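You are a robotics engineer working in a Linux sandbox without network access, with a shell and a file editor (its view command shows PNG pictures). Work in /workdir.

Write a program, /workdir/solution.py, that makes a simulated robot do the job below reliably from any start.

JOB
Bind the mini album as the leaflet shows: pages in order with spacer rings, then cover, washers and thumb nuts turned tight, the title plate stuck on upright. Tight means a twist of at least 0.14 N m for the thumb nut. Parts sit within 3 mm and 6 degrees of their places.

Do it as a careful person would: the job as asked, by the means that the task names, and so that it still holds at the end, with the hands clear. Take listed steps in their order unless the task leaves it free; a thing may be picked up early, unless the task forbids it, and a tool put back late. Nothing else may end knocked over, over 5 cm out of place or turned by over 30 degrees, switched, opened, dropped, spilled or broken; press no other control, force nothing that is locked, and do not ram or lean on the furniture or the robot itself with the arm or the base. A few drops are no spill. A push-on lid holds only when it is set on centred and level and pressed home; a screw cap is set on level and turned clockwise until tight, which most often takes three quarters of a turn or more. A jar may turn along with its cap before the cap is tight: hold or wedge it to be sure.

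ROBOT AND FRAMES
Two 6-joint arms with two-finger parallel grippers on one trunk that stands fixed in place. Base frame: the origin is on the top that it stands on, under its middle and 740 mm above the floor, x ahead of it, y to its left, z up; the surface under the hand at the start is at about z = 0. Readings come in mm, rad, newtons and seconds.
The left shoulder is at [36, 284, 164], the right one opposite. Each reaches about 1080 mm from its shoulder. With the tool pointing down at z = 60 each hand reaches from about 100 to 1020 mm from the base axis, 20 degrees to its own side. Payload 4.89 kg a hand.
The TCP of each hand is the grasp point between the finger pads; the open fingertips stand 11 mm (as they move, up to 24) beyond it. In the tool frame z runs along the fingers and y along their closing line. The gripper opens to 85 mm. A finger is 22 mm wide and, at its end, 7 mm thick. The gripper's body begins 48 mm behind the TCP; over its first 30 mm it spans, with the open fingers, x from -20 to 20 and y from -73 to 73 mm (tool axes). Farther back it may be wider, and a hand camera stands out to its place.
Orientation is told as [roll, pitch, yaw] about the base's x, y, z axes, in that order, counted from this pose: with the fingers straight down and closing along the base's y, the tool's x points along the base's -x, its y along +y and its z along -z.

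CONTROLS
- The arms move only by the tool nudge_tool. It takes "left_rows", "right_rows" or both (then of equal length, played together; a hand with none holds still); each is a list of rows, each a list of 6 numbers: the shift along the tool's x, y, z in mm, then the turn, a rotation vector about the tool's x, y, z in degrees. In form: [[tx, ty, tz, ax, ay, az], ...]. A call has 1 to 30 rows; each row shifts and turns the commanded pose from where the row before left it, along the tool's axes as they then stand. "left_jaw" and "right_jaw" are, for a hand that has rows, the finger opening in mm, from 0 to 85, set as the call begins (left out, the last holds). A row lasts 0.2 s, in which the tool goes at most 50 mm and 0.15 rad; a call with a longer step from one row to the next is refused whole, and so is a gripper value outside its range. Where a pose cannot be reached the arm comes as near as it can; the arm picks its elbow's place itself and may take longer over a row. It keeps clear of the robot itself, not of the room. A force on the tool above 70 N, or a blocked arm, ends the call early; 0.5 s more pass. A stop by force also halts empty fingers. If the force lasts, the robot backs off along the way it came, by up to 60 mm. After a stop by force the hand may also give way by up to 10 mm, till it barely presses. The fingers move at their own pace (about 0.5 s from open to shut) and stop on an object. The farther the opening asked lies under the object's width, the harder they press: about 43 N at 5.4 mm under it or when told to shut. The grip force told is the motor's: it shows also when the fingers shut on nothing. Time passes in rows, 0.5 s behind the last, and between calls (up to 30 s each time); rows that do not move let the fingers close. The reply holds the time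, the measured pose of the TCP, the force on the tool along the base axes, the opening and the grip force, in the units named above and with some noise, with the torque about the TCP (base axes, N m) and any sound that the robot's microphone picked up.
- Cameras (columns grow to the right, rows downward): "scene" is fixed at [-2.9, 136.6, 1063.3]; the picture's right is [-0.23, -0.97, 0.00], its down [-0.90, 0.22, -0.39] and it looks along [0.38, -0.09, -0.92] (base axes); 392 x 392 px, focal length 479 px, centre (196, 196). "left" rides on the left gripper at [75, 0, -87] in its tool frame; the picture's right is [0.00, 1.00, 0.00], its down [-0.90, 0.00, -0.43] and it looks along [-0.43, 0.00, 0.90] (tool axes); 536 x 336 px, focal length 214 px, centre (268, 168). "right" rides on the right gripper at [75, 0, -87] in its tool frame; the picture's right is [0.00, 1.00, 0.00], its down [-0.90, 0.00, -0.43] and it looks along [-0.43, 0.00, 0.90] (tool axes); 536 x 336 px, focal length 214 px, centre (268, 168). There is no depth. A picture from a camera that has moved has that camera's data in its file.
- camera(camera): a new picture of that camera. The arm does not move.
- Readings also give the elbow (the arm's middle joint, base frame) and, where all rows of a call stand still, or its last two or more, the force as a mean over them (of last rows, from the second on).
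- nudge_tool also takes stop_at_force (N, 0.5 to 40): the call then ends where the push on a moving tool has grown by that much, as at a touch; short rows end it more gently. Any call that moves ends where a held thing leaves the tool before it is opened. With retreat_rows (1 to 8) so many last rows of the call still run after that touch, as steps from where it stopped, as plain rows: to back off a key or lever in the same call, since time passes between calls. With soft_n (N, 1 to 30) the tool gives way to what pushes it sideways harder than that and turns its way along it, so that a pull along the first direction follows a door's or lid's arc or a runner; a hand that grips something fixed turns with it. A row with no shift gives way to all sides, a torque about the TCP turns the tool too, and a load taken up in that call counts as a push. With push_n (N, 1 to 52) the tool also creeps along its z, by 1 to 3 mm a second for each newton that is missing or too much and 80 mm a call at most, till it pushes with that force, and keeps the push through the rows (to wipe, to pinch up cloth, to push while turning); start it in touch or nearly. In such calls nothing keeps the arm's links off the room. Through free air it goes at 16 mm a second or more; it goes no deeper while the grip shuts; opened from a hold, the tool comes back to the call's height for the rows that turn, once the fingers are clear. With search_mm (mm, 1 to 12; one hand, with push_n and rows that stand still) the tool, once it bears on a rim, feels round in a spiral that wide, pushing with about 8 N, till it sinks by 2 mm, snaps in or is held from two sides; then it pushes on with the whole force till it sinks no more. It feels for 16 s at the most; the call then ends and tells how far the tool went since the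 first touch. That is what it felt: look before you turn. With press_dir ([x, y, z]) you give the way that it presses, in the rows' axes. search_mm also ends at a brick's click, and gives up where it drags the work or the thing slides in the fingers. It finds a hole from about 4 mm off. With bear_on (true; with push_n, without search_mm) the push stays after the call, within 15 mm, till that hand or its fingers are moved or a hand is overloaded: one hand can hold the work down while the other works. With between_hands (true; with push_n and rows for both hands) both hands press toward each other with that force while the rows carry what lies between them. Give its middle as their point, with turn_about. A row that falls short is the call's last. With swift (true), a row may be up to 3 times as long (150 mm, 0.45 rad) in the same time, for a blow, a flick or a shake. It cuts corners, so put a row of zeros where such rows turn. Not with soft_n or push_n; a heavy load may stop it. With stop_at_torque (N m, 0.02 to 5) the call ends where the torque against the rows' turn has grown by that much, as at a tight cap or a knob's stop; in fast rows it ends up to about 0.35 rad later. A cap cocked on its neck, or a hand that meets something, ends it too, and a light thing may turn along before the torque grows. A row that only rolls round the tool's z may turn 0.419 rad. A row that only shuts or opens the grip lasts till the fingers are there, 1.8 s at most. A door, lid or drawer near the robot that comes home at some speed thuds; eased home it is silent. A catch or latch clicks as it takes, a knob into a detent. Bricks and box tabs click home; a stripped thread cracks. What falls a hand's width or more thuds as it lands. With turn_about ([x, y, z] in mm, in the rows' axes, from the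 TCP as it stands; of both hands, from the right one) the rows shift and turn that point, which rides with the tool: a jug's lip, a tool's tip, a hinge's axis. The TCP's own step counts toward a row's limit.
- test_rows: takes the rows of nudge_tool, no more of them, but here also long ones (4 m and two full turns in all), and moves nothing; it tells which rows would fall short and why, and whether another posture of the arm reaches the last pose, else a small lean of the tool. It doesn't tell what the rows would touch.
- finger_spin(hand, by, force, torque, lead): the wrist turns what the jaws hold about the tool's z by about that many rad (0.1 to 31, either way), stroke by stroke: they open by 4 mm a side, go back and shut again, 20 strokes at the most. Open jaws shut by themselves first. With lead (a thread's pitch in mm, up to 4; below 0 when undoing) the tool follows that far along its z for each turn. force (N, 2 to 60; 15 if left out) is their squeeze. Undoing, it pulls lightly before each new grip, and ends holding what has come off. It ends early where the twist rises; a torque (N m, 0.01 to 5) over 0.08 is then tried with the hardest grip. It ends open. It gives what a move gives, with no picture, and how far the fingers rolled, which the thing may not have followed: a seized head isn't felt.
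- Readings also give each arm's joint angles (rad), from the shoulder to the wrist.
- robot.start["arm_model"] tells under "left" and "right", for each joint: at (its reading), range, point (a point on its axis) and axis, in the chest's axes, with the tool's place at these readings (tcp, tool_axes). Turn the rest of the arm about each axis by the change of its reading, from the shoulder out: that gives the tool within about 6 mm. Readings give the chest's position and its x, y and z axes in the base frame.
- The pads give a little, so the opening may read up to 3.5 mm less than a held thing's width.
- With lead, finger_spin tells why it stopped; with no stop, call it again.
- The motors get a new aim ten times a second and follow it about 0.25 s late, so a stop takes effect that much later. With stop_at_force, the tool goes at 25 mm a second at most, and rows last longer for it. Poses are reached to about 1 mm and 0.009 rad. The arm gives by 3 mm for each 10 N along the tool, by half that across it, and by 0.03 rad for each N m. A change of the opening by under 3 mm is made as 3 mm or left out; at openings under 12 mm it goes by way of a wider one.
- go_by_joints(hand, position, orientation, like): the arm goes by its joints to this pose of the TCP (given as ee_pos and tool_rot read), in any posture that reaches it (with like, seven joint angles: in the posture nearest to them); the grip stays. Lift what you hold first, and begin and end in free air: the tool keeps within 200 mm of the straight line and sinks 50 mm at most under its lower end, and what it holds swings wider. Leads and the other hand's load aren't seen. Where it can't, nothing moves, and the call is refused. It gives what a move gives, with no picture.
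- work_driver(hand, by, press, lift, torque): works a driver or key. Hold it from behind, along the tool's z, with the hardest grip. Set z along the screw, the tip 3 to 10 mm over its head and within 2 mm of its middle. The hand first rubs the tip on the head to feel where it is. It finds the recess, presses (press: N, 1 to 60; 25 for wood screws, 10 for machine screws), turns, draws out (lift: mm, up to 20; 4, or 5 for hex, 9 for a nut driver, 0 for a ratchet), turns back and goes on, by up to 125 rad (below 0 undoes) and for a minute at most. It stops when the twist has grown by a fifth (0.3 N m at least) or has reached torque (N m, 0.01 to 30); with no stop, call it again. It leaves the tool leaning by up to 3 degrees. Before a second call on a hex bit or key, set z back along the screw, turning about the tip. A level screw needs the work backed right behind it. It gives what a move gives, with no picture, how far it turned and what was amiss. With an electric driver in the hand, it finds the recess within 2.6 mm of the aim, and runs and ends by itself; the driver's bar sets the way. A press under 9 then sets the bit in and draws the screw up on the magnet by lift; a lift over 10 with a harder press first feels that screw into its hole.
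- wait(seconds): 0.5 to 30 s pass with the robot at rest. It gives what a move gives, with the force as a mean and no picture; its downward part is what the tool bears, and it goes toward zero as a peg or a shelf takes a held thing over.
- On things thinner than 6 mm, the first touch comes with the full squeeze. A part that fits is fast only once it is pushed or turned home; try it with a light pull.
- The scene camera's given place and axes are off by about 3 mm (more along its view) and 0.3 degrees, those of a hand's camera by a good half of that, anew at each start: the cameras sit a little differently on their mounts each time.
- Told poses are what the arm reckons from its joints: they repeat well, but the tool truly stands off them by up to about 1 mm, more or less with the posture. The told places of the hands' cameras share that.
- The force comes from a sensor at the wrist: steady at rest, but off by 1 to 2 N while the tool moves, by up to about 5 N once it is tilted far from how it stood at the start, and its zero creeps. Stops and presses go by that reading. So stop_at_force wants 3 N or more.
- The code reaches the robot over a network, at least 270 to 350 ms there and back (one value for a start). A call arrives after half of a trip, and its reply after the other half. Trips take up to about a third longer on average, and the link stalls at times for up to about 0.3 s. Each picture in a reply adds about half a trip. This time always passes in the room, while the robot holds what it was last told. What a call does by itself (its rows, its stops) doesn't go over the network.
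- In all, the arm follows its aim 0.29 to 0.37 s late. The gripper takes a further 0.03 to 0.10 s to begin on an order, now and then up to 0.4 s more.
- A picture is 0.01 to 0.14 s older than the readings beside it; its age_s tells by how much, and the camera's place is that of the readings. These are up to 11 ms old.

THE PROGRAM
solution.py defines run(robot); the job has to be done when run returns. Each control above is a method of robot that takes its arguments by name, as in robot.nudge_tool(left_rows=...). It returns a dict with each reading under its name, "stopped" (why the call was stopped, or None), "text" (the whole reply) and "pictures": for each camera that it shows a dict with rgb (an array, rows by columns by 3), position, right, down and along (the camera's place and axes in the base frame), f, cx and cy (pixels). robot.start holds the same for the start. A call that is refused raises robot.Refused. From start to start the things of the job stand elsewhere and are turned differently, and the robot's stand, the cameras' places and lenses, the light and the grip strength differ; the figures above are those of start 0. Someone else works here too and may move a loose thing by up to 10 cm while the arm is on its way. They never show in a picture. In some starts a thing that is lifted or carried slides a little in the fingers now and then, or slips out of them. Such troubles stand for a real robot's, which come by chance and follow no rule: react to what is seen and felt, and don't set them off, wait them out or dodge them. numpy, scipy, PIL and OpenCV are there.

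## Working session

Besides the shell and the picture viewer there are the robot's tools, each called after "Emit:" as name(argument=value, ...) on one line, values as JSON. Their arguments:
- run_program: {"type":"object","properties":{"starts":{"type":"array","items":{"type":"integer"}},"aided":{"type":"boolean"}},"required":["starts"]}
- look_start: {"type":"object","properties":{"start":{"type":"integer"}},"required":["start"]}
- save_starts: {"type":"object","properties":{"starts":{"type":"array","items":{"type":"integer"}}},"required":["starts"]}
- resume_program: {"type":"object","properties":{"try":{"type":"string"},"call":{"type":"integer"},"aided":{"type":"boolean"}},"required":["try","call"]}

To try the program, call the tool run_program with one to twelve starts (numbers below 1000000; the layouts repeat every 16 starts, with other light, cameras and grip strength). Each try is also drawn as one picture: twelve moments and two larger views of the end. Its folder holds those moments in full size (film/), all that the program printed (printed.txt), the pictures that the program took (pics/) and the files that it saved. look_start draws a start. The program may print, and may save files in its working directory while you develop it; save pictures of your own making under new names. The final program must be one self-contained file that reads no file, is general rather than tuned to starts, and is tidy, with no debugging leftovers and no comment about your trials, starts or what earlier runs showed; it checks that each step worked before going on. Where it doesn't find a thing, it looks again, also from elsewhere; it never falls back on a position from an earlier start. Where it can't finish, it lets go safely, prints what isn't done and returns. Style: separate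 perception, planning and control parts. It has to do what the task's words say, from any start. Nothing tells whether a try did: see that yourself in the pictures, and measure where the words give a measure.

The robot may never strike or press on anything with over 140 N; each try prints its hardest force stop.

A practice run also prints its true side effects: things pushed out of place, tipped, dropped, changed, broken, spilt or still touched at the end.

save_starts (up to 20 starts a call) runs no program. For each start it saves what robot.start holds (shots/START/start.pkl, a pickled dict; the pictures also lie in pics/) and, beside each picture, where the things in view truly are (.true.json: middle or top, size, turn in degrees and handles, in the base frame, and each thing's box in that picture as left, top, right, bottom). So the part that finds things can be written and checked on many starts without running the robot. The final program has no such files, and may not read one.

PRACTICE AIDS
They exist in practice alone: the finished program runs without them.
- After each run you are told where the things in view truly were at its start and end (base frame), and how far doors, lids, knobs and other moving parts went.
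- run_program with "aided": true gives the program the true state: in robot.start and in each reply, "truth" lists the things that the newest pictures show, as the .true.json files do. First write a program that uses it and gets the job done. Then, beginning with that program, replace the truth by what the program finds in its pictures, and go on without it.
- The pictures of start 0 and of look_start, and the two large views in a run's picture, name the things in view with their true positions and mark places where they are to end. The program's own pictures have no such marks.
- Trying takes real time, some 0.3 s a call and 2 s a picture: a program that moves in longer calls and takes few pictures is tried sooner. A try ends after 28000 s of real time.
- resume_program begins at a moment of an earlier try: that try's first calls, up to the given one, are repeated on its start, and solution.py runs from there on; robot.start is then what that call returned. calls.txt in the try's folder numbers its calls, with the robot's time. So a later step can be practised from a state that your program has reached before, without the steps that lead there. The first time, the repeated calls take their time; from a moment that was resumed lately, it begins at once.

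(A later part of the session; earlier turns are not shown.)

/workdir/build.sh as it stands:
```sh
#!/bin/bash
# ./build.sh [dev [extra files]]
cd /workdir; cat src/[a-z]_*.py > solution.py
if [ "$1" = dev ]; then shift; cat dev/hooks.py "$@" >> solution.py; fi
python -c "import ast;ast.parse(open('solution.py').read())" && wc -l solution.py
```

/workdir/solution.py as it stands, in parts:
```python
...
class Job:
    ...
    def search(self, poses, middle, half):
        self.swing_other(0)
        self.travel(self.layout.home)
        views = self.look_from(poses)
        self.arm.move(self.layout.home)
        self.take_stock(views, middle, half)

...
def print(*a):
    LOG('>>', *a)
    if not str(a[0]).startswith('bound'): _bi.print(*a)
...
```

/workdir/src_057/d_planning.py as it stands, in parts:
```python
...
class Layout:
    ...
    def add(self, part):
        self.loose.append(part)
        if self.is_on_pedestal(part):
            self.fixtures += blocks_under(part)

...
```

```bash
cd /workdir && cat src/d_planning.py
```

```text
# ======================================================================================
# Planning: free space
# ======================================================================================

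TRAVEL_HEIGHT = 122.0       # TCP height at which the fingers and their load clear the posts
JAW_ROOM = 11.0             # how much wider than a part the fingers stand around it
TIP_ROOM = 1.3              # how far the fingertips keep over the floor
JOINT_ROOM = 88.0           # how far the middles of the arm's joints keep from the table, the walls and the leaflet


@dataclass
class Block:
    """An upright obstacle whose footprint is a rectangle with rounded corners."""
    pose: Pose
    half: tuple
    top: float
    radius: float = 0.0
    margin: float = 5.0         # the room that the hand likes to leave around it
    is_certain: bool = True

    def distance(self, points):
        """How far beside it the nearest of those points stays that don't pass over it."""
        beyond = abs(self.pose.inv()(points[points[:, 2] < self.top + 0.5])[:, :2]) - self.half + self.radius
        gaps = np.linalg.norm(np.maximum(beyond, 0), axis=1) + np.minimum(beyond.max(1), 0) - self.radius
        return gaps.min(initial=np.inf)


def blocks_around(part):
    kind, half = part.kind, np.array(part.kind.size[:2]) / 2
    if part.is_level and kind.boxes:
        return [Block(part.pose @ Pose((x, 0, 0)), (a / 2, b / 2), part.pose.p[2] + height) for x, a, b, height in kind.boxes]
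    return [Block(flat(part.middle, part.pose.yaw), half, part.heights[1], radius=half[0] * kind.is_round)]


def blocks_under(part):
    """The blocks that a flat part is laid out on: two bars under a long one, else one under its middle."""
    half, top = np.array(part.kind.size[:2]) / 2, part.pose.p[2]
    if half[1] > 50:
        return [Block(part.pose @ Pose((0, y, 0)), (half[0] - 7, 6), top) for y in (-30, 30)]
    return [Block(part.pose, half - 4, top)]


@functools.lru_cache
def hand_points(jaw):
    """Points on the fingers, the gripper's body, the camera and the wrist, too close together for a post to pass."""
    def grid(x0, x1, y0, y1, z):
        xs, ys = (np.linspace(a, b, math.ceil((b - a) / 5.6) + 1) for a, b in ((x0, x1), (y0, y1)))
        return [(x, side * y, z) for x in xs for y in ys for side in (-1, 1)]

    sections, points = np.array(finger_sections(jaw)[:-1]), []
    for a, b in zip(sections, sections[1:]):
        for z, half, inner, outer in np.linspace(a, b, math.ceil((b[3] - a[3]) / 3.5) + 1):
            points += grid(-half, half, inner, outer, z)
    points += grid(-20, 20, 3, 73, -48) + grid(50, 102, 3, 25, -66)
    points += [(radius * math.cos(a), radius * math.sin(a), z)
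               for radius, z in ((45, -78), (66, -190)) for a in np.arange(24) * np.pi / 12]
    return np.unique(points, axis=0)


def lowest_point(pose, jaw):
    return pose(hand_points(jaw))[:, 2].min()


class Layout:
    """What is known of the workplace: the board, what stands around it, and the loose and the bound parts."""

    def __init__(self, board):
        self.board = board
        back = board @ BACK_ON_BOARD
        self.loose, self.bound = [], [Sighting(BACK, back)]
        self.pedestals = []     # middles of the parts that were found laid out on blocks
        self.doubted = []       # places where a close look didn't bear out a sighting
        self.balked = []        # places where a grasp or a push was tried and the part didn't get bound
        self.fixtures = [Block(board, np.array(BOARD.size[:2]) / 2, BOARD.size[2], margin=3),
                         *(Block(back @ Pose((x * i, y * j, 0)), half, back.p[2] + 5, margin=3)
                           for x, y, *half in JIG_STOPS for i in (-1, 1) for j in (-1, 1)),
                         *(Block(back @ Pose((-BACK.seat_x, y, 0)), (4, 4), STUD_TOP + 4, radius=4) for y in (-POST_Y, POST_Y)),
                         Block(board @ Pose((WALL_X + 200, 0, 0)), (200, 1000), 2000, margin=20)]
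        for top in np.arange(10, LEAFLET_HEIGHT + 10, 10):
            depth = WALL_X - LEAFLET_FOOT - LEAFLET_RUN * (top - 10) / LEAFLET_HEIGHT
            self.fixtures.append(Block(board @ Pose((WALL_X - depth / 2, 0, 0)), (depth / 2, LEAFLET_HALF_WIDTH + 3), top, margin=10))
        for side in (-1, 1):        # other people's things lie beside the board
            self.fixtures.append(Block(board @ Pose((0, side * 500, 0)), (220, 135), 120, margin=10, is_certain=False))

    def note_pedestals(self):
        """Count the blocks that the flat parts are laid out on among the fixtures."""
        for part in self.loose:
            lift = part.heights[0] - surface_height(self.board, part.middle)
            if part.is_level and not isinstance(part.kind, Cylinder) and abs(lift - PEDESTAL) < 3:
                self.pedestals.append(part.middle)
                self.fixtures += blocks_under(part)

    def is_on_pedestal(self, part):
        return part.is_level and any(np.linalg.norm(part.middle - middle) < 4 for middle in self.pedestals)

    def is_in_the_way(self, part):
        return any(covers(other, part.middle, 10) for other in self.loose + self.bound if other is not part)

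    def doubts(self, part):
        return sum(apart(part.middle, place) < 6 for place in self.doubted)

    def balks(self, part):
        return sum(apart(part.middle, place) < 6 for place in self.balked)

    def untried_first(self, options, part):
        """Ways to handle a part, with as many moved to the end as have come to nothing where it lies."""
        count = self.balks(part) % max(len(options), 1)
        return options[count:] + options[:count]

    def is_plausible(self, part):
        """Whether something known bears a part, and close looks haven't belied it there twice."""
        foot = np.array([(*part.middle[:2], part.heights[0] - 5)])
        is_borne = foot[0, 2] < 0 or any(b.is_certain and b.distance(foot) < part.kind.size[1] / 2 for b in self.obstacles())
        return is_borne and self.doubts(part) < 2

    def obstacles(self, without=None):
        return self.fixtures + [block for part in self.loose + self.bound if part is not without for block in blocks_around(part)]

    def has_room_for_arm(self, side, pose):
        x, y, z = self.board.inv()(arm_joints(side, pose)).T
        slope = math.atan2(LEAFLET_HEIGHT, LEAFLET_RUN)
        off_leaflet = np.hypot(np.maximum(z * math.cos(slope) - (x - LEAFLET_FOOT) * math.sin(slope), 0),
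                               np.maximum(abs(y) - LEAFLET_HALF_WIDTH, 0))
        return min(WALL_X - x.max(), y.min() - WALL_Y, z.min(), off_leaflet.min()) > JOINT_ROOM

    @property
    def home(self):
        return tool((*self.board.p[:2], 170))

    def route(self, start, goal, height=TRAVEL_HEIGHT):
        """Up, across and down again, keeping in front of the leaflet on the way."""
        ends = [pose.at_height(max(pose.p[2], height)) for pose in (start, goal)]
        gates = [pose + self.board.R[:, 0] * min(0, LEAFLET_FOOT - 25 - self.board.inv()(pose.p)[0]) for pose in ends]
        return [ends[0], *gates, ends[1], goal]


def crowding(poses, jaw, blocks):
    """How badly the hand would be hemmed in at some poses; infinite where it would touch something."""
    points, cost = np.concatenate([pose(hand_points(jaw)) for pose in poses]), 0.0
    for block in blocks:
        distance = block.distance(points)
        if distance < 0.7 and block.is_certain:
            return math.inf
        cost += max(0.0, 1 - distance / block.margin) * (10 if block.is_certain else 1)
    return cost


# ======================================================================================
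# Planning: where to look from, how to grasp, where to set down
# ======================================================================================

# Views of the workplace: x and y of the target on the board, distance, yaw, lean, roll.
ALBUM_ORBIT = [(0, 0, 300, 0, 0, 0), (10, 0, 200, -60, 0, 0), (10, 0, 200, -120, 0, 0), (10, 0, 210, 0, -25, 0),
               (10, 0, 200, 0, 0, 20), (10, 0, 200, 0, 15, -20), (10, 0, 200, 60, 0, 0), (10, 0, 200, 120, 0, 0),
               (-20, 250, 310, 90, 15, 0)]
SURVEY = [ALBUM_ORBIT[0], (-170, 0, 300, 0, -25, 0), (-170, -170, 300, -20, -25, 0), (-20, -250, 310, -90, 15, 0),
          (150, -260, 320, -60, 15, 0), *ALBUM_ORBIT[1:-1], (-150, 200, 320, 120, 15, 0), ALBUM_ORBIT[-1],
          (150, 260, 320, 60, 15, 0)]
SECOND_SURVEY = [(x, y, 240, yaw, lean, 0) for x, y, yaw, lean in (
    (100, 130, 0, 0), (110, 300, 45, 10), (220, 290, 80, 10), (-30, 330, 30, -10), (-130, 230, 0, -30),
    (-230, 130, 0, -35), (-90, 80, 0, -10), (-220, -40, 0, -30), (-90, -100, 0, -10), (-200, -200, -20, -25),
    (-60, -300, -45, 0), (110, -300, -60, 10), (220, -290, -80, 10), (100, -130, 0, 0), (90, 0, 0, 0))]
OVERVIEWS = [tool((380, 40, 320)), tool((380, 160, 340)), tool((380, -80, 340)), tool((450, 40, 380), lean=10)]


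def look_pose(target, distance, yaw=0.0, lean=0.0, roll=0.0):
    """Tool pose whose camera has a point in the clear part of its picture."""
    R = tool((0, 0, 0), yaw, lean, roll).R
    return Pose(np.asarray(target) - R @ (CAMERA_ON_TOOL.p + distance * CLEAR_GAZE), R)


def survey_poses(board, views):
    return [look_pose(board((x, y, BOARD.size[2])), *rest) for x, y, *rest in views]


def search_poses(layout, point):
    """Poses with room for the hand from which the surroundings of a point are seen."""
    target = (*point[:2], BOARD.size[2])
    poses = [look_pose(target, 250, yaw, lean) for yaw, lean in
             ((-145, 5), (-70, 10), (-35, -20), (0, 10), (0, -25), (35, -20), (70, 10), (115, 20), (155, 5))]
    return [pose for pose in poses if crowding([pose + (0, 0, -20)], 85, layout.fixtures) < 1]


def album_poses(album, level):
    """Two poses from which the top of the stack is seen from almost straight above."""
    return [tool(album((30, y, max(level + 80, TRAVEL_HEIGHT))), album.yaw) for y in (28, -28)]


def park_pose(side, swing=0.0):
    """An arm's waiting pose, high up; a swing inward takes its shoulder out of the other arm's way."""
    x, y, _ = turn("z", -swing) @ (430, -133, 0)
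    sign = 1 if side == "left" else -1
    return tool((60 + x, sign * (420 + y), 600), -sign * swing)


@dataclass(eq=False)
class Grasp:
    """A way to take a part: the tool's yaw and lean, and how far toward the camera the part lies in the fingers."""
    part: Sighting
    floor: float
    yaw: float
    lean: float = 0.0
    shift: float = 0.0
    miss: tuple = (0, 0, 0)     # how far off its planned pose the tool stood when the fingers closed

    travel_height = TRAVEL_HEIGHT
    leeway = 2.0                # how far the opening may read off the width
    slants = ((0, 0), (-20, 0), (20, 0), (-45, 0))      # leans and rolls that the part may be laid down with

    @property
    def width(self):
        return self.part.kind.grip_width

    @property
    def squeezes(self):
        return self.part.kind.squeezes

    @property
    def opening(self):
        return self.width + JAW_ROOM

    @property
    def is_square(self):
        """Whether the tool stands at right angles to the part's face."""
        return not isinstance(self.part.kind, Cylinder) or (self.part.is_level and not self.lean)

    @property
    def frame(self):
        """The part's pose, with a ring or a nut counted as turned with the tool."""
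        part = self.part
        if isinstance(part.kind, Cylinder) and self.is_square:
            return part.pose @ flat((0, 0, 0), self.yaw - part.pose.yaw)
        return part.pose

    @property
    def pose(self):
        kind, frame = self.part.kind, self.frame
        if self.is_square:
            heading = wrap(self.yaw - frame.yaw)
            heading = heading if kind.is_round else math.copysign(90, heading)
            pose = frame @ tool((kind.grip_x, 0, kind.grip_tips + tip_length(self.width)), heading)
        else:
            pose = tool(self.part.middle, self.yaw, self.lean)
        return pose @ Pose((-self.shift, 0, self.too_low(pose @ Pose((-self.shift, 0, 0))) / pose.R[2, 2]))

    def too_low(self, pose):
        return max(0.0, self.floor + TIP_ROOM - lowest_point(pose, self.width))

    def backed_off(self, distance):
        return self.pose @ Pose((0, 0, -distance)) if self.is_square else self.pose + (0, 0, distance)

    @property
    def way_in(self):
        """The poses that need room: those on the way to a leaning part, else only the last."""
        return [self.pose] if self.part.is_level else [self.backed_off(distance) for distance in range(0, 36, 7)]

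    @property
    def is_grazing(self):
        """Whether the part is so thin and lies so low that the fingertips have to graze what it lies on."""
        return self.part.kind.grip_tips < 0 and lowest_point(self.pose, self.width) < self.floor + TIP_ROOM + 0.1

    @property
    def hold(self):
        """The part's pose in the tool's frame."""
        return (self.pose @ Pose(self.miss)).inv() @ self.frame

    @property
    def laying_slant(self):
        """The tool's slant at which the part, when it is let go, comes nearest to falling the right way up."""
        return min(self.slants, key=lambda slant: self.laid_tilt(slant) + abs(sum(slant)) / 10)

    def laid_tilt(self, slant):
        return max(35.0, self.part.kind.tilt(tool((0, 0, 0), 0, *slant) @ self.hold))

    @property
    def suits_album(self):
        """A ring has to sit toward the pads' front edge, which else would meet the page's photo."""
        is_centred = 1 <= self.shift <= 4 if self.part.kind is RING else self.shift == 0
        return is_centred and self.is_square

    def look_poses(self, is_cramped):
        return [self.pose @ Pose((0 if is_cramped else -45, 0, -95)), self.backed_off(35)]


class EdgePinch(Grasp):
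    """A pinch at the upper edge of a page or cover that leans steeply, from which it is laid on its back."""
    is_square = False
    travel_height = TRAVEL_HEIGHT + 50
    slants = ((0, -45), (0, 45))
    squeezes = (20,)
    depth = 13.0

    @property
    def width(self):
        return self.part.kind.rise

    @property
    def pose(self):
        outward, _, normal = self.part.pose.R.T
        inward, across = -outward * np.sign(outward[2]), normal * np.sign(normal @ turn("z", self.yaw)[:, 1])
        reach = self.depth - self.part.kind.size[0] / 2 - tip_length(self.width)
        return Pose(self.part.pose((0, 0, self.width / 2)) + reach * inward,
                    np.column_stack([np.cross(across, inward), across, inward]))

    def backed_off(self, distance):
        return self.pose @ Pose((0, 0, -distance))

    def look_poses(self, is_cramped):
        aside = unit(self.part.pose.R[:, 2] * (1, 1, 0))
        return [tool(self.part.middle + aside * distance + (0, 0, 100), self.yaw) for distance in (60, 30)]


class CrossGrasp(Grasp):
    """A grasp across a sheet that lies on its face, shifted along it: upright to move it, leaning to swing it over."""
    is_square = False
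    travel_height = TRAVEL_HEIGHT + 100
    width, leeway = 53.0, 4.5       # a page is wider at its index tab than beside it
    squeezes = (6, 9, 12)
    swing = 118.0

    @property
    def slants(self):
        return ((self.lean + self.swing * bool(self.lean), 0),)

    @property
    def pose(self):
        part = self.part
        R = part.pose.R @ turn("x", 180) @ tool((0, 0, 0), math.copysign(90, wrap(self.yaw - part.pose.yaw + 180)), self.lean).R
        pose = Pose(part.pose((1.5, self.shift, 9)), R) @ Pose((11 * bool(self.lean), 0, -tip_length(self.width)))
        return pose + (0, 0, self.too_low(pose))

    def look_poses(self, is_cramped):
        return [look_pose(self.part.middle, distance, self.yaw, lean)
                for distance, lean in ((220, 10 - 20 * is_cramped), (175, max(self.lean, -30)))]


def is_tipped(part, floor):
    """Whether a page that lies on its photo has tipped onto its bound edge, which the fingers then can't get at."""
    return part.kind in PAGES and 145 < part.pose.tilt < 172 and part.rim[:, 2].min() < floor + 4


def cross_grasps(part, floor):
    for yaw in (wrap(part.pose.yaw + 90), wrap(part.pose.yaw - 90)):
        far_end = math.copysign(43, part.pose.R[:, 1] @ turn("z", yaw)[:, 0])
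        yield from (CrossGrasp(part, floor, yaw, lean, far_end) for lean in (-55, -42))
        yield from (CrossGrasp(part, floor, yaw, 0, y) for y in range(-40, 41, 20))


def grasp_options(part):
    """The yaws and leans that a part can be taken with, each with the shifts to try."""
    kind = part.kind
    if not kind.is_round:
        shifts = kind.size[1] * np.array([0, -0.12, 0.12, -0.24, 0.24])
        return [(wrap(part.pose.yaw + side), 0, shifts) for side in (90, -90) if part.pose.tilt < 65]
    if isinstance(kind, Cylinder) and 15 < part.pose.tilt < 165:
        axis = math.degrees(math.atan2(part.pose.R[1, 2], part.pose.R[0, 2]))
        return [(wrap(axis + aside + about), 0, range(-8, 9, 2)) for aside in (0, -10, 10, -20, 20) for about in (0, 180)]
    shifts = (1.5, 4, -5, 6.5, -8, 8) if kind is RING else (0, -4, 4, -8, 8)
    options = [(yaw, 0, shifts) for yaw in range(-165, 166, 15)]
    if isinstance(kind, Cylinder):      # leaning pads reach low only at one corner
        leans = (-18, 18, 35) if part.pose.tilt > 90 else (-18, 18)
        options += [(yaw, lean, np.copysign((7, 2), lean)) for lean in leans for yaw in range(-150, 151, 30)]
    return options


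def yaw_cost(yaw):
    """The wrist has most freedom at yaw 0, and none is left half a turn from there."""
    return abs(yaw - 1) / 60 if abs(yaw) < 171 else math.inf


def plan_grasps(layout, part):
    """For each yaw and lean that leaves the hand room, the best grasp of a part; the best of all first."""
    blocks, ground = layout.obstacles(without=part), surface_height(layout.board, part.middle)
    floors = [ground] + [part.heights[0]] * int(part.heights[0] > ground + 3)

    def cost(grasp):
        return (crowding(grasp.way_in, grasp.opening, blocks) + yaw_cost(grasp.yaw) + abs(grasp.lean) / 3
                + 0.7 * abs(grasp.shift) + 15 * (not grasp.suits_album) + 20 * abs(grasp.hold.R[1, 2])
                + grasp.laid_tilt(grasp.laying_slant) + 5 * (grasp.floor > ground))

    ranked = [min(((cost(g), g) for g in (Grasp(part, floor, yaw, lean, shift) for floor in floors for shift in shifts)), key=first)
              for yaw, lean, shifts in grasp_options(part)]
    if part.kind in SHEETS and abs(part.pose.R[2, 0]) > 0.65:
        ranked += [(cost(g), g) for g in (EdgePinch(part, ground, wrap(part.pose.yaw + side)) for side in (90, -90))]
    if part.kind in SHEETS and part.pose.tilt > 145 and not is_tipped(part, ground):
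        ranked += [(cost(g) + g.lean, g) for g in cross_grasps(part, ground)]
    return [grasp for price, grasp in sorted(ranked, key=first) if price < math.inf]


def hook(part, album):
    """The hole by which a sheet hangs on a post, if it does."""
    return next((hole for hole, y in itertools.product(part.holes, (-POST_Y, POST_Y))
                 if apart(hole, album((0, y, 0))) < 4 and hole[2] < STUD_TOP + 2), None)


def plan_freeing(grasp, album):
    """Tool poses that lift a leaning part off what it leans on; one that hangs on a post is levelled first, or it would jam."""
    hole = hook(grasp.part, album)
    if not grasp.is_square or (hole is None and grasp.part.is_level):
        return []
    if hole is None:
        return [grasp.backed_off(15)]
    arc = [grasp.part.levelling(hole, k / 5) @ grasp.pose for k in range(1, 6)]
    return arc + [arc[-1].at_height(TRAVEL_HEIGHT)]


def plan_shoves(layout, part):
    """Strokes of the shut fingers, as first and last pose, that push a part to where it lies free; the best first."""
    blocks, ground = layout.obstacles(without=part), surface_height(layout.board, part.middle)
    solids, rim, lowest = [block for block in blocks if block.is_certain], part.rim, max(ground, part.heights[0])

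    def room(points):
        return min(block.distance(points) for block in solids)

    def merit(stages):
        jam = min(room(rim), 0) - min(room(rim + stage) for stage in stages)
        landed = (part.fallen.rim + stages[-1]) * (1, 1, 0) + (0, 0, ground + 1)
        return (min(room(landed.mean(0, keepdims=True) + (0, 0, 24)), 60) - 4 * max(jam, 0) - len(stages)
                - sum(2 * max(15 - block.distance(landed), 0) for block in solids))

    def strokes(heading):
        """The strokes of one way; those with other yaws than the best are for when that is out of reach."""
        ahead, aside, _ = turn("z", heading).T
        behind = part.middle + ahead * (((rim - part.middle) @ ahead).min() - 15)
        behind[2] = lowest + TIP_ROOM + tip_length(0)
        courses = [np.outer(np.arange(0, length + 1, 12.5), ahead) for length in (25, 50, 75, 100)]
        merits, best = [merit(stages) for stages in courses], []
        for about in range(0, 360, 90):
            starts = [tool(behind + aside * offset, heading + about) for offset in (0, -9, 9)]
            best.append(min(((crowding([start + stage for stage in stages], 0, blocks) + apart(start.p, behind) / 3
                              + yaw_cost(start.yaw) - gain, (start, start + stages[-1] + 4 * ahead))
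                             for start in starts for stages, gain in zip(courses, merits)), key=first))
        return [(cost + 40 * n, stroke) for n, (cost, stroke) in enumerate(sorted(best, key=first))]

    ways = range(0, 360, 30) if part.kind.is_round else [        # across a steep slope it would topple
        heading for heading in part.pose.yaw + np.arange(4) * 90 if abs(turn("z", heading)[:, 0] @ part.pose.R[:, 2]) < 0.4]
    ranked = [stroke for heading in ways for stroke in strokes(heading)]
    if is_tipped(part, lowest) and not layout.balks(part):      # a touch on its raised side may rock it flat
        for about in (0, 180):
            pose = tool(part.pose((-13, 0, 0)), part.pose.yaw + about).at_height(lowest + part.kind.size[2] - 1 + tip_length(0))
            ranked.append((crowding([pose], 0, blocks) + yaw_cost(pose.yaw) - 100, (pose, pose)))
    return [stroke for cost, stroke in sorted(ranked, key=first) if cost < math.inf]


def plan_set_downs(layout, grasp):
    """Tool poses that leave a held part lying: on a free spot of the board, or where it came from."""
    kind, hold = grasp.part.kind, grasp.hold
    if layout.is_on_pedestal(grasp.part) and grasp.suits_album:
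        return [grasp.pose]
    blocks, ranked = layout.obstacles(), []
    for yaw in (0,) if kind.is_round else (-90, 0, 90):
        R = tool((0, 0, 0), yaw, *grasp.laying_slant).R
        held = Sighting(kind, Pose(R=R) @ hold)
        lowest = min(lowest_point(Pose(R=R), grasp.width), held.heights[0])
        rim = held.fallen.rim * (1, 1, 0)
        for x, y in itertools.product(range(-110, 111, 20), range(-190, 191, 20)):
            spot = layout.board((x, y, BOARD.size[2] + 1)) - held.middle * (1, 1, 0)
            room = min(block.distance(spot + rim) for block in blocks)
            pose = Pose(spot - (0, 0, lowest), R)
            ranked.append((crowding([pose], grasp.opening, blocks) - min(room, 42) + math.hypot(x + 70, y) / 30
                           + abs(yaw - grasp.yaw) / 60, pose))
    return [pose for cost, pose in sorted(ranked, key=first)[:45] if cost < math.inf] + [grasp.pose]
```

```bash
cd /workdir && cat src/e_control.py; cat dev/t32.py; cat dev/t33.py
```

```text
# ======================================================================================
# Control: one arm
# ======================================================================================

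STILL = [0.0] * 6
MOST_ROWS = 30
ROOMY_X = 540.0     # a hand that is nearer than this has free air over it
GIVE = 0.25         # mm that the arm yields along the tool for each newton


class Mishap(Exception):
    """Something went wrong that another attempt may mend."""


class Arm:
    """Moves an arm through poses of the base frame, keeping track of its commanded pose."""

    def __init__(self, robot, side):
        self.robot, self.side, self.reply = robot, side, robot.start
        self.aim = self.pose
        self.calibration = Calibration()

    def reading(self, name):
        return self.reply[f"{self.side}_{name}"]

    @property
    def pose(self):
        return Pose(self.reading("ee_pos"), Rotation.from_euler("xyz", self.reading("tool_rot")).as_matrix() @ FINGERS_DOWN)

    @property
    def opening(self):
        return self.reading("gripper_width")

    def look(self):
        picture = self.robot.camera(camera=self.side)["pictures"][self.side]
        return View(picture, self.pose.p, self.opening, self.calibration)

    def rows_along(self, path, step=45.0, swing=0.13):
        """Rows that lead through poses in straight lines; large turns go by way of yaw 0, not of 180."""
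        rows, start = [], self.aim
        for goal in path:
            halfway = [tool((start.p + goal.p) / 2, (start.yaw + goal.yaw) / 2)] * (abs(start.yaw - goal.yaw) > 150)
            for end in halfway + [goal]:
                shift, twist = start.R.T @ (end.p - start.p), spin_vector(start.R.T @ end.R)
                count = math.ceil(max(np.linalg.norm(shift) / step, np.linalg.norm(twist) / swing) - 1e-6)
                rows += [np.r_[spin(twist * i / count).T @ shift / count, np.degrees(twist) / count].tolist()
                         for i in range(count)]
                start = end
        return rows or [STILL]

    def can_reach(self, *path):
        try:
            reply = self.robot.test_rows(**{f"{self.side}_rows": self.rows_along(path, 400, 1.5)})
        except self.robot.Refused:
            return False
        return "every row is in reach" in reply["text"]

    def play(self, rows, jaw=None, **options):
        """Run rows; gives the reason if they were stopped."""
        if jaw is not None:
            options[f"{self.side}_jaw"] = float(np.clip(jaw, 0, 85))
        for n in range(0, len(rows), MOST_ROWS):
            self.reply = self.robot.nudge_tool(**{f"{self.side}_rows": rows[n:n + MOST_ROWS]}, **options)
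            if self.reply["stopped"]:
                break
        return self.reply["stopped"]

    def give_up_move(self, reason):
        self.aim = self.pose
        raise Mishap(f"the {self.side} arm stopped: {reason}")

    def move(self, *path, jaw=None, step=45.0):
        """Go through poses where nothing is to be touched."""
        goal = path[-1]
        for way in (path, [goal]):
            stop = self.play(self.rows_along(way, step) + [STILL], jaw)
            error, twist = self.pose.p - goal.p, spin_vector(self.pose.R @ goal.R.T)
            miss = max(*abs(error), *abs(twist) * 100)
            if stop or not 3 < miss < 8 or np.linalg.norm(self.reading("ft_force")) > 7:
                break
            self.aim = self.pose
        if stop or miss > 3:
            self.give_up_move(stop or "it fell short")
        gain = 0.2 * (np.linalg.norm(self.reading("ft_force")) < 2.5)
        self.aim = Pose(goal.p + gain * error, spin(gain * twist) @ goal.R)

    def feel(self, goal, step, force):
        """Go straight toward a pose, by steps that set the pace; tells whether something was touched."""
        stop = self.play(self.rows_along([goal], step), stop_at_force=force)
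        if stop and "as much" not in stop:
            self.give_up_move(stop)
        self.aim = self.pose if stop else goal
        return bool(stop)

    def lower(self, z, step=0.6, force=3.0):
        """Feel down to a height; tells whether something was touched."""
        start = self.aim
        is_touching = z <= start.p[2] and self.feel(start.at_height(z), step, force)
        self.aim = start.at_height(self.aim.p[2])
        return is_touching

    def rise(self, z):
        """Get up to a height from a pose that may be close under the pinboard, or behind the leaflet's top."""
        for _ in range(4):
            if self.aim.p[0] < ROOMY_X or not self.feel(self.aim + (-45, 0, 0), 5, 5):
                break
            self.feel(self.aim + (3, 0, 15), 5, 5)
        self.move(self.aim.at_height(max(z, self.aim.p[2])))

    def set_jaw(self, opening):
        if self.play([STILL] * 3, opening):
            self.aim = self.pose

    def push(self, rows, force):
        """Run rows that end where they began while bearing down with a force."""
        stop = self.play(rows, push_n=force)
        if stop:
            self.give_up_move(stop)
        self.aim = self.aim.at_height(self.pose.p[2] - GIVE * force)

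    def bear_down(self, depth):
        """Press for a while by aiming under the surface that the tool touches; gives the force."""
        deep = self.aim + (0, 0, -depth)
        stop = self.play(self.rows_along([deep], 0.8) + [STILL] * 14)
        if stop:
            self.give_up_move(stop)
        self.aim = deep
        return self.reading("ft_force")[2]

    def weigh(self):
        """The downward force on the tool at rest."""
        self.play([STILL] * 4)
        return -self.reading("ft_force")[2]

    def grip_force(self, readings):
        forces = []
        for _ in range(readings):
            self.play([STILL])
            forces.append(self.reading("grip_force"))
        return np.mean(forces)

    def spin(self, pitch, home):
        """Turn a nut clockwise stroke by stroke, then the open hand back to a pose; tells whether the twist rose."""
        self.reply = self.robot.finger_spin(hand=self.side, by=31, force=15, torque=0.2, lead=pitch)
        stop, wound = self.reply["stopped"], 90 - wrap(self.pose.yaw + 90)
        self.play([[0, 0, 0, 0, 0, -wound / 15]] * 15)
        self.aim = self.pose
        self.move(home)
        return bool(stop)


# ======================================================================================
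# Control: handling the parts
# ======================================================================================

WIGGLE_RADII = (1.2, 1.6, 2.2, 2.8, 1.6, 3.4, 2.2, 1.2)
SEAT_LEEWAY = 1.1
BACKING_OFF = 25.0  # how far the hand draws back from what it has let go
ASTRIDE = 12.0      # opening at which the fingertips stand on either side of a post
THREAD_PITCH = 0.8
BEARING_TWIST, FINAL_TWIST = 0.16, 0.25     # N m
STICKING_DEPTH, LEAST_STICKING_FORCE = 7.0, 8.0


def is_gripping(arm, width, leeway=Grasp.leeway):
    return abs(arm.opening - width) < leeway


def take(arm, grasp):
    """Lower the open fingers around a part, close them and check that it is between them."""
    pose, kind, width = grasp.pose, grasp.part.kind, grasp.width
    arm.move(grasp.backed_off(35), grasp.backed_off(kind.size[2] + 8))
    if arm.feel(pose, 2.0, 5) and arm.aim.p[2] > pose.p[2] + 1:
        raise Mishap("the fingers met something on their way down")
    if grasp.is_grazing:        # the fingers grow longer as they close
        arm.lower(pose.p[2] - 8)
        arm.move(arm.aim @ Pose((0, 0, tip_length(grasp.opening) - tip_length(width) + 0.2)))
    for squeeze in grasp.squeezes:
        if kind is PLATE:       # the jaw doesn't follow small changes
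            arm.set_jaw(width + 4)
        arm.set_jaw(width - squeeze)
        if arm.grip_force(3 if kind is PLATE else 1) > kind.firm_grip:
            break
    if not is_gripping(arm, width, grasp.leeway):
        arm.set_jaw(grasp.opening)
        raise Mishap("the fingers didn't close on it")
    grasp.miss = pose.inv()(arm.pose.p) * (1, 0, 1)
    if grasp.is_grazing and grasp.part.is_level:
        grasp.miss[2] = lowest_point(pose, width) - grasp.part.heights[0]


def let_go(arm, width):
    """Open the fingers and draw them back as far as the arm can."""
    arm.set_jaw(width + 8)
    with contextlib.suppress(Mishap):
        arm.move(arm.aim @ Pose((0, 0, -BACKING_OFF)))


def shove(arm, start, end):
    """Feel down with shut fingers and, unless they meet something, push along."""
    arm.set_jaw(0)
    arm.lower(start.p[2] + 10, step=2.5, force=5) or arm.lower(start.p[2], step=1.2)
    if arm.aim.p[2] < start.p[2] + 2 and end is not start:
        arm.feel(end, 4.0, 5)
        arm.move(arm.aim + 3 * unit(start.p - end.p))
    arm.move(arm.aim + (0, 0, 10), step=2.0)


def wiggle(arm, radius):
    """Circle under a light push, so that a part caught on a post's end or shoulder drops over it."""
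    t = np.arange(21)
    spiral = np.minimum(t / 18 * radius, (20 - t) / 2)[:, None] * np.column_stack([np.cos(0.9 * t), np.sin(0.9 * t)])
    arm.push([[*shift, 0, 0, 0, 0] for shift in np.diff(spiral, axis=0).tolist()], 2.5)


def check_grip(arm, kind):
    if not is_gripping(arm, kind.grip_width):
        raise Mishap("it has left the fingers")


def slide_on(arm, kind, ledges, seat):
    """Lower the held part over the posts, past ledges that it may catch on, to its seat; all are TCP heights."""
    weight, leeway = arm.weigh(), SEAT_LEEWAY
    for radius in WIGGLE_RADII:
        any(arm.lower(z + 2.5, step=2.5, force=5) or arm.lower(z - 3.5) for z in (*ledges, seat))
        check_grip(arm, kind)
        gap = arm.aim.p[2] - seat
        if gap < leeway:
            return
        leeway += 0.9 * (gap < 4)
        wiggle(arm, radius)
    caught = arm.aim
    arm.move(caught + (0, 0, 4))
    if arm.weigh() - weight < 0.8:
        raise Mishap("it doesn't slide down the posts")
    arm.lower(caught.p[2])      # the album hangs on it, so it has taken hold


def rub_down(arm, pose):
    """Rub down what has caught on a post, with the fingertips astride it; at a pose they meet it when it is seated."""
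    for radius in WIGGLE_RADII[:3]:
        if not arm.lower(pose.p[2] - 1, step=1.2) or arm.aim.p[2] < pose.p[2] + SEAT_LEEWAY:
            return
        wiggle(arm, radius)


def twist(arm, pose, torque):
    """Grip a nut hard and give it one slow stroke; tells whether the twist rose to a torque."""
    arm.move(pose @ Pose(R=turn("z", -30)), jaw=NUT.grip_width + JAW_ROOM)
    arm.set_jaw(0)
    stop = arm.play([[0, 0, 0, 0, 0, 2.0]] * MOST_ROWS, stop_at_torque=torque) if is_gripping(arm, NUT.grip_width) else None
    arm.aim = arm.pose
    arm.set_jaw(NUT.grip_width + JAW_ROOM)
    return "torque grew" in (stop or "")


def tighten(arm, pose):
    """Turn a nut till it bears, and on to the final twist or as far as the pads hold; tells whether it bore."""
    if not any(twist(arm, pose, BEARING_TWIST) for _ in range(3)):
        return False
    twist(arm, pose, FINAL_TWIST)
    return True


def press_on(arm, point, yaw):
    """Press on a point with one corner of the shut fingertips, since a light part can cling to their flat ends."""
    tip, half, _, edge = finger_sections(0)[0]
    pose = tool(point, yaw, lean=20, roll=20) @ Pose((-half, edge, -tip))
    arm.move(pose + (0, 0, 15), jaw=0)
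    is_pressed = arm.lower(pose.p[2] + 2, step=2.5) or arm.lower(pose.p[2] - 7)
    is_pressed = is_pressed and arm.bear_down(STICKING_DEPTH) > LEAST_STICKING_FORCE
    arm.move(pose + (0, 0, 3), step=1.0)
    if not is_pressed:
        raise Mishap("it wasn't felt under the fingertip")
exec(open('/workdir/dev/lib2.py').read())
cv2.setNumThreads(1);n=0
for f in sorted(glob.glob('/workdir/dev/cases/*'))[int(sys.argv[1])::2]:
    kind,T,W,j=case(f);L=j.layout
    if not T or T[0][2]>100 or T[0][2]<30: continue
    s=Search(W,L.board,j.album.p,200,L.bound+L.loose);t0=time.time();s.find_by_corners(kind);n+=1
    ok=s.found and np.linalg.norm(s.found[0].middle-T[0][0])<5 and abs(s.found[0].pose.tilt-T[0][2])<6
    if not ok: print('BAD' if s.found else '-- ',f[-13:-4],kind.name[:3],[(list(map(int,x[0])),x[2]) for x in T],' '.join(f"{p.middle.round()} t{p.pose.tilt:.0f} s{p.score:.2f}" for p in s.found),f'{time.time()-t0:.1f}s',flush=True)
print(n)
exec(open('/workdir/dev/lib2.py').read())
run,t,x,y,z=sys.argv[1],*map(float,sys.argv[2:6]);p=np.array([x,y,z]);kind=PAGES[2]
V=load(run);W=after(V,t);print(len(W),[round(v.tool.yaw) for v in W]);ims=[]
for v in W:
    im=np.ascontiguousarray(v.rgb[...,::-1])
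    for e,r in quadrangles(v,kind): cv2.polylines(im,[np.int32(v.project(e+100*r))],True,(0,0,255),1)
    c=v.project(p);s=90*v.f/np.linalg.norm(v.camera.p-p);k=120/s
    ims.append(cv2.warpAffine(im,np.array([[k,0,120-k*c[0]],[0,k,120-k*c[1]]]),(240,240)))
mont(ims,5,'/workdir/view/show.png',1.0)
P=corner_poses(kind,W)[:5];print([(q.p,round(q.tilt),round(q.yaw)) for q in P])
facing=sorted(W,key=lambda v:unit(P[0].p-v.camera.p)@P[0].R[:,2])[:4]
print(S(fit_stray(kind,leaning_poses(kind,float(sys.argv[6]),p),facing)))
print(S(fit_stray(kind,[q@flat((0,0,0),y) for q in P for y in (0,180)],facing)))
```

```bash
cd /workdir && ./build.sh && awk 'length>130' solution.py | wc -l && awk 'length>120' solution.py | wc -l && (python -m pyflakes solution.py 2>&1 | head); python - <<'E'
import ast,re,collections
s=open('/workdir/solution.py').read();t=ast.parse(s)
names=set()
for n in ast.walk(t):
    if isinstance(n,(ast.FunctionDef,ast.ClassDef)): names.add(n.name)
for n in t.body:
    if isinstance(n,ast.Assign):
        for x in ast.walk(n):
            if isinstance(x,ast.Name) and isinstance(x.ctx,ast.Store): names.add(x.id)
print([n for n in names if len(re.findall(r'\b'+n+r'\b',s))<2])
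print([l for l in s.splitlines() if re.search(r'truth|debug|trial|start \d|open\(|pickle|TODO',l)])
E
awk 'length>120 {print FILENAME":"FNR": "length}' src/*.py | tr '\n' ' '
```

```text
2099 solution.py
6
29
python3.13: No module named pyflakes
['__call__', '__matmul__', '__str__', '__add__']
[]
src/b_kit.py:94: 131 src/c_perception.py:211: 124 src/c_perception.py:294: 124 src/c_perception.py:395: 122 src/c_perception.py:469: 121 src/c_perception.py:484: 134 src/c_perception.py:547: 124 src/c_perception.py:573: 129 src/c_perception.py:582: 132 src/c_perception.py:610: 122 src/d_planning.py:33: 126 src/d_planning.py:79: 128 src/d_planning.py:83: 134 src/d_planning.py:115: 125 src/d_planning.py:119: 130 src/d_planning.py:330: 128 src/d_planning.py:359: 122 src/d_planning.py:383: 132 src/d_planning.py:399: 128 src/d_planning.py:438: 124 src/d_planning.py:442: 128 src/e_control.py:30: 124 src/e_control.py:253: 124 src/f_job.py:127: 124 src/f_job.py:175: 133 src/f_job.py:191: 122 src/f_job.py:203: 122 src/f_job.py:229: 123 src/f_job.py:267: 121 
```

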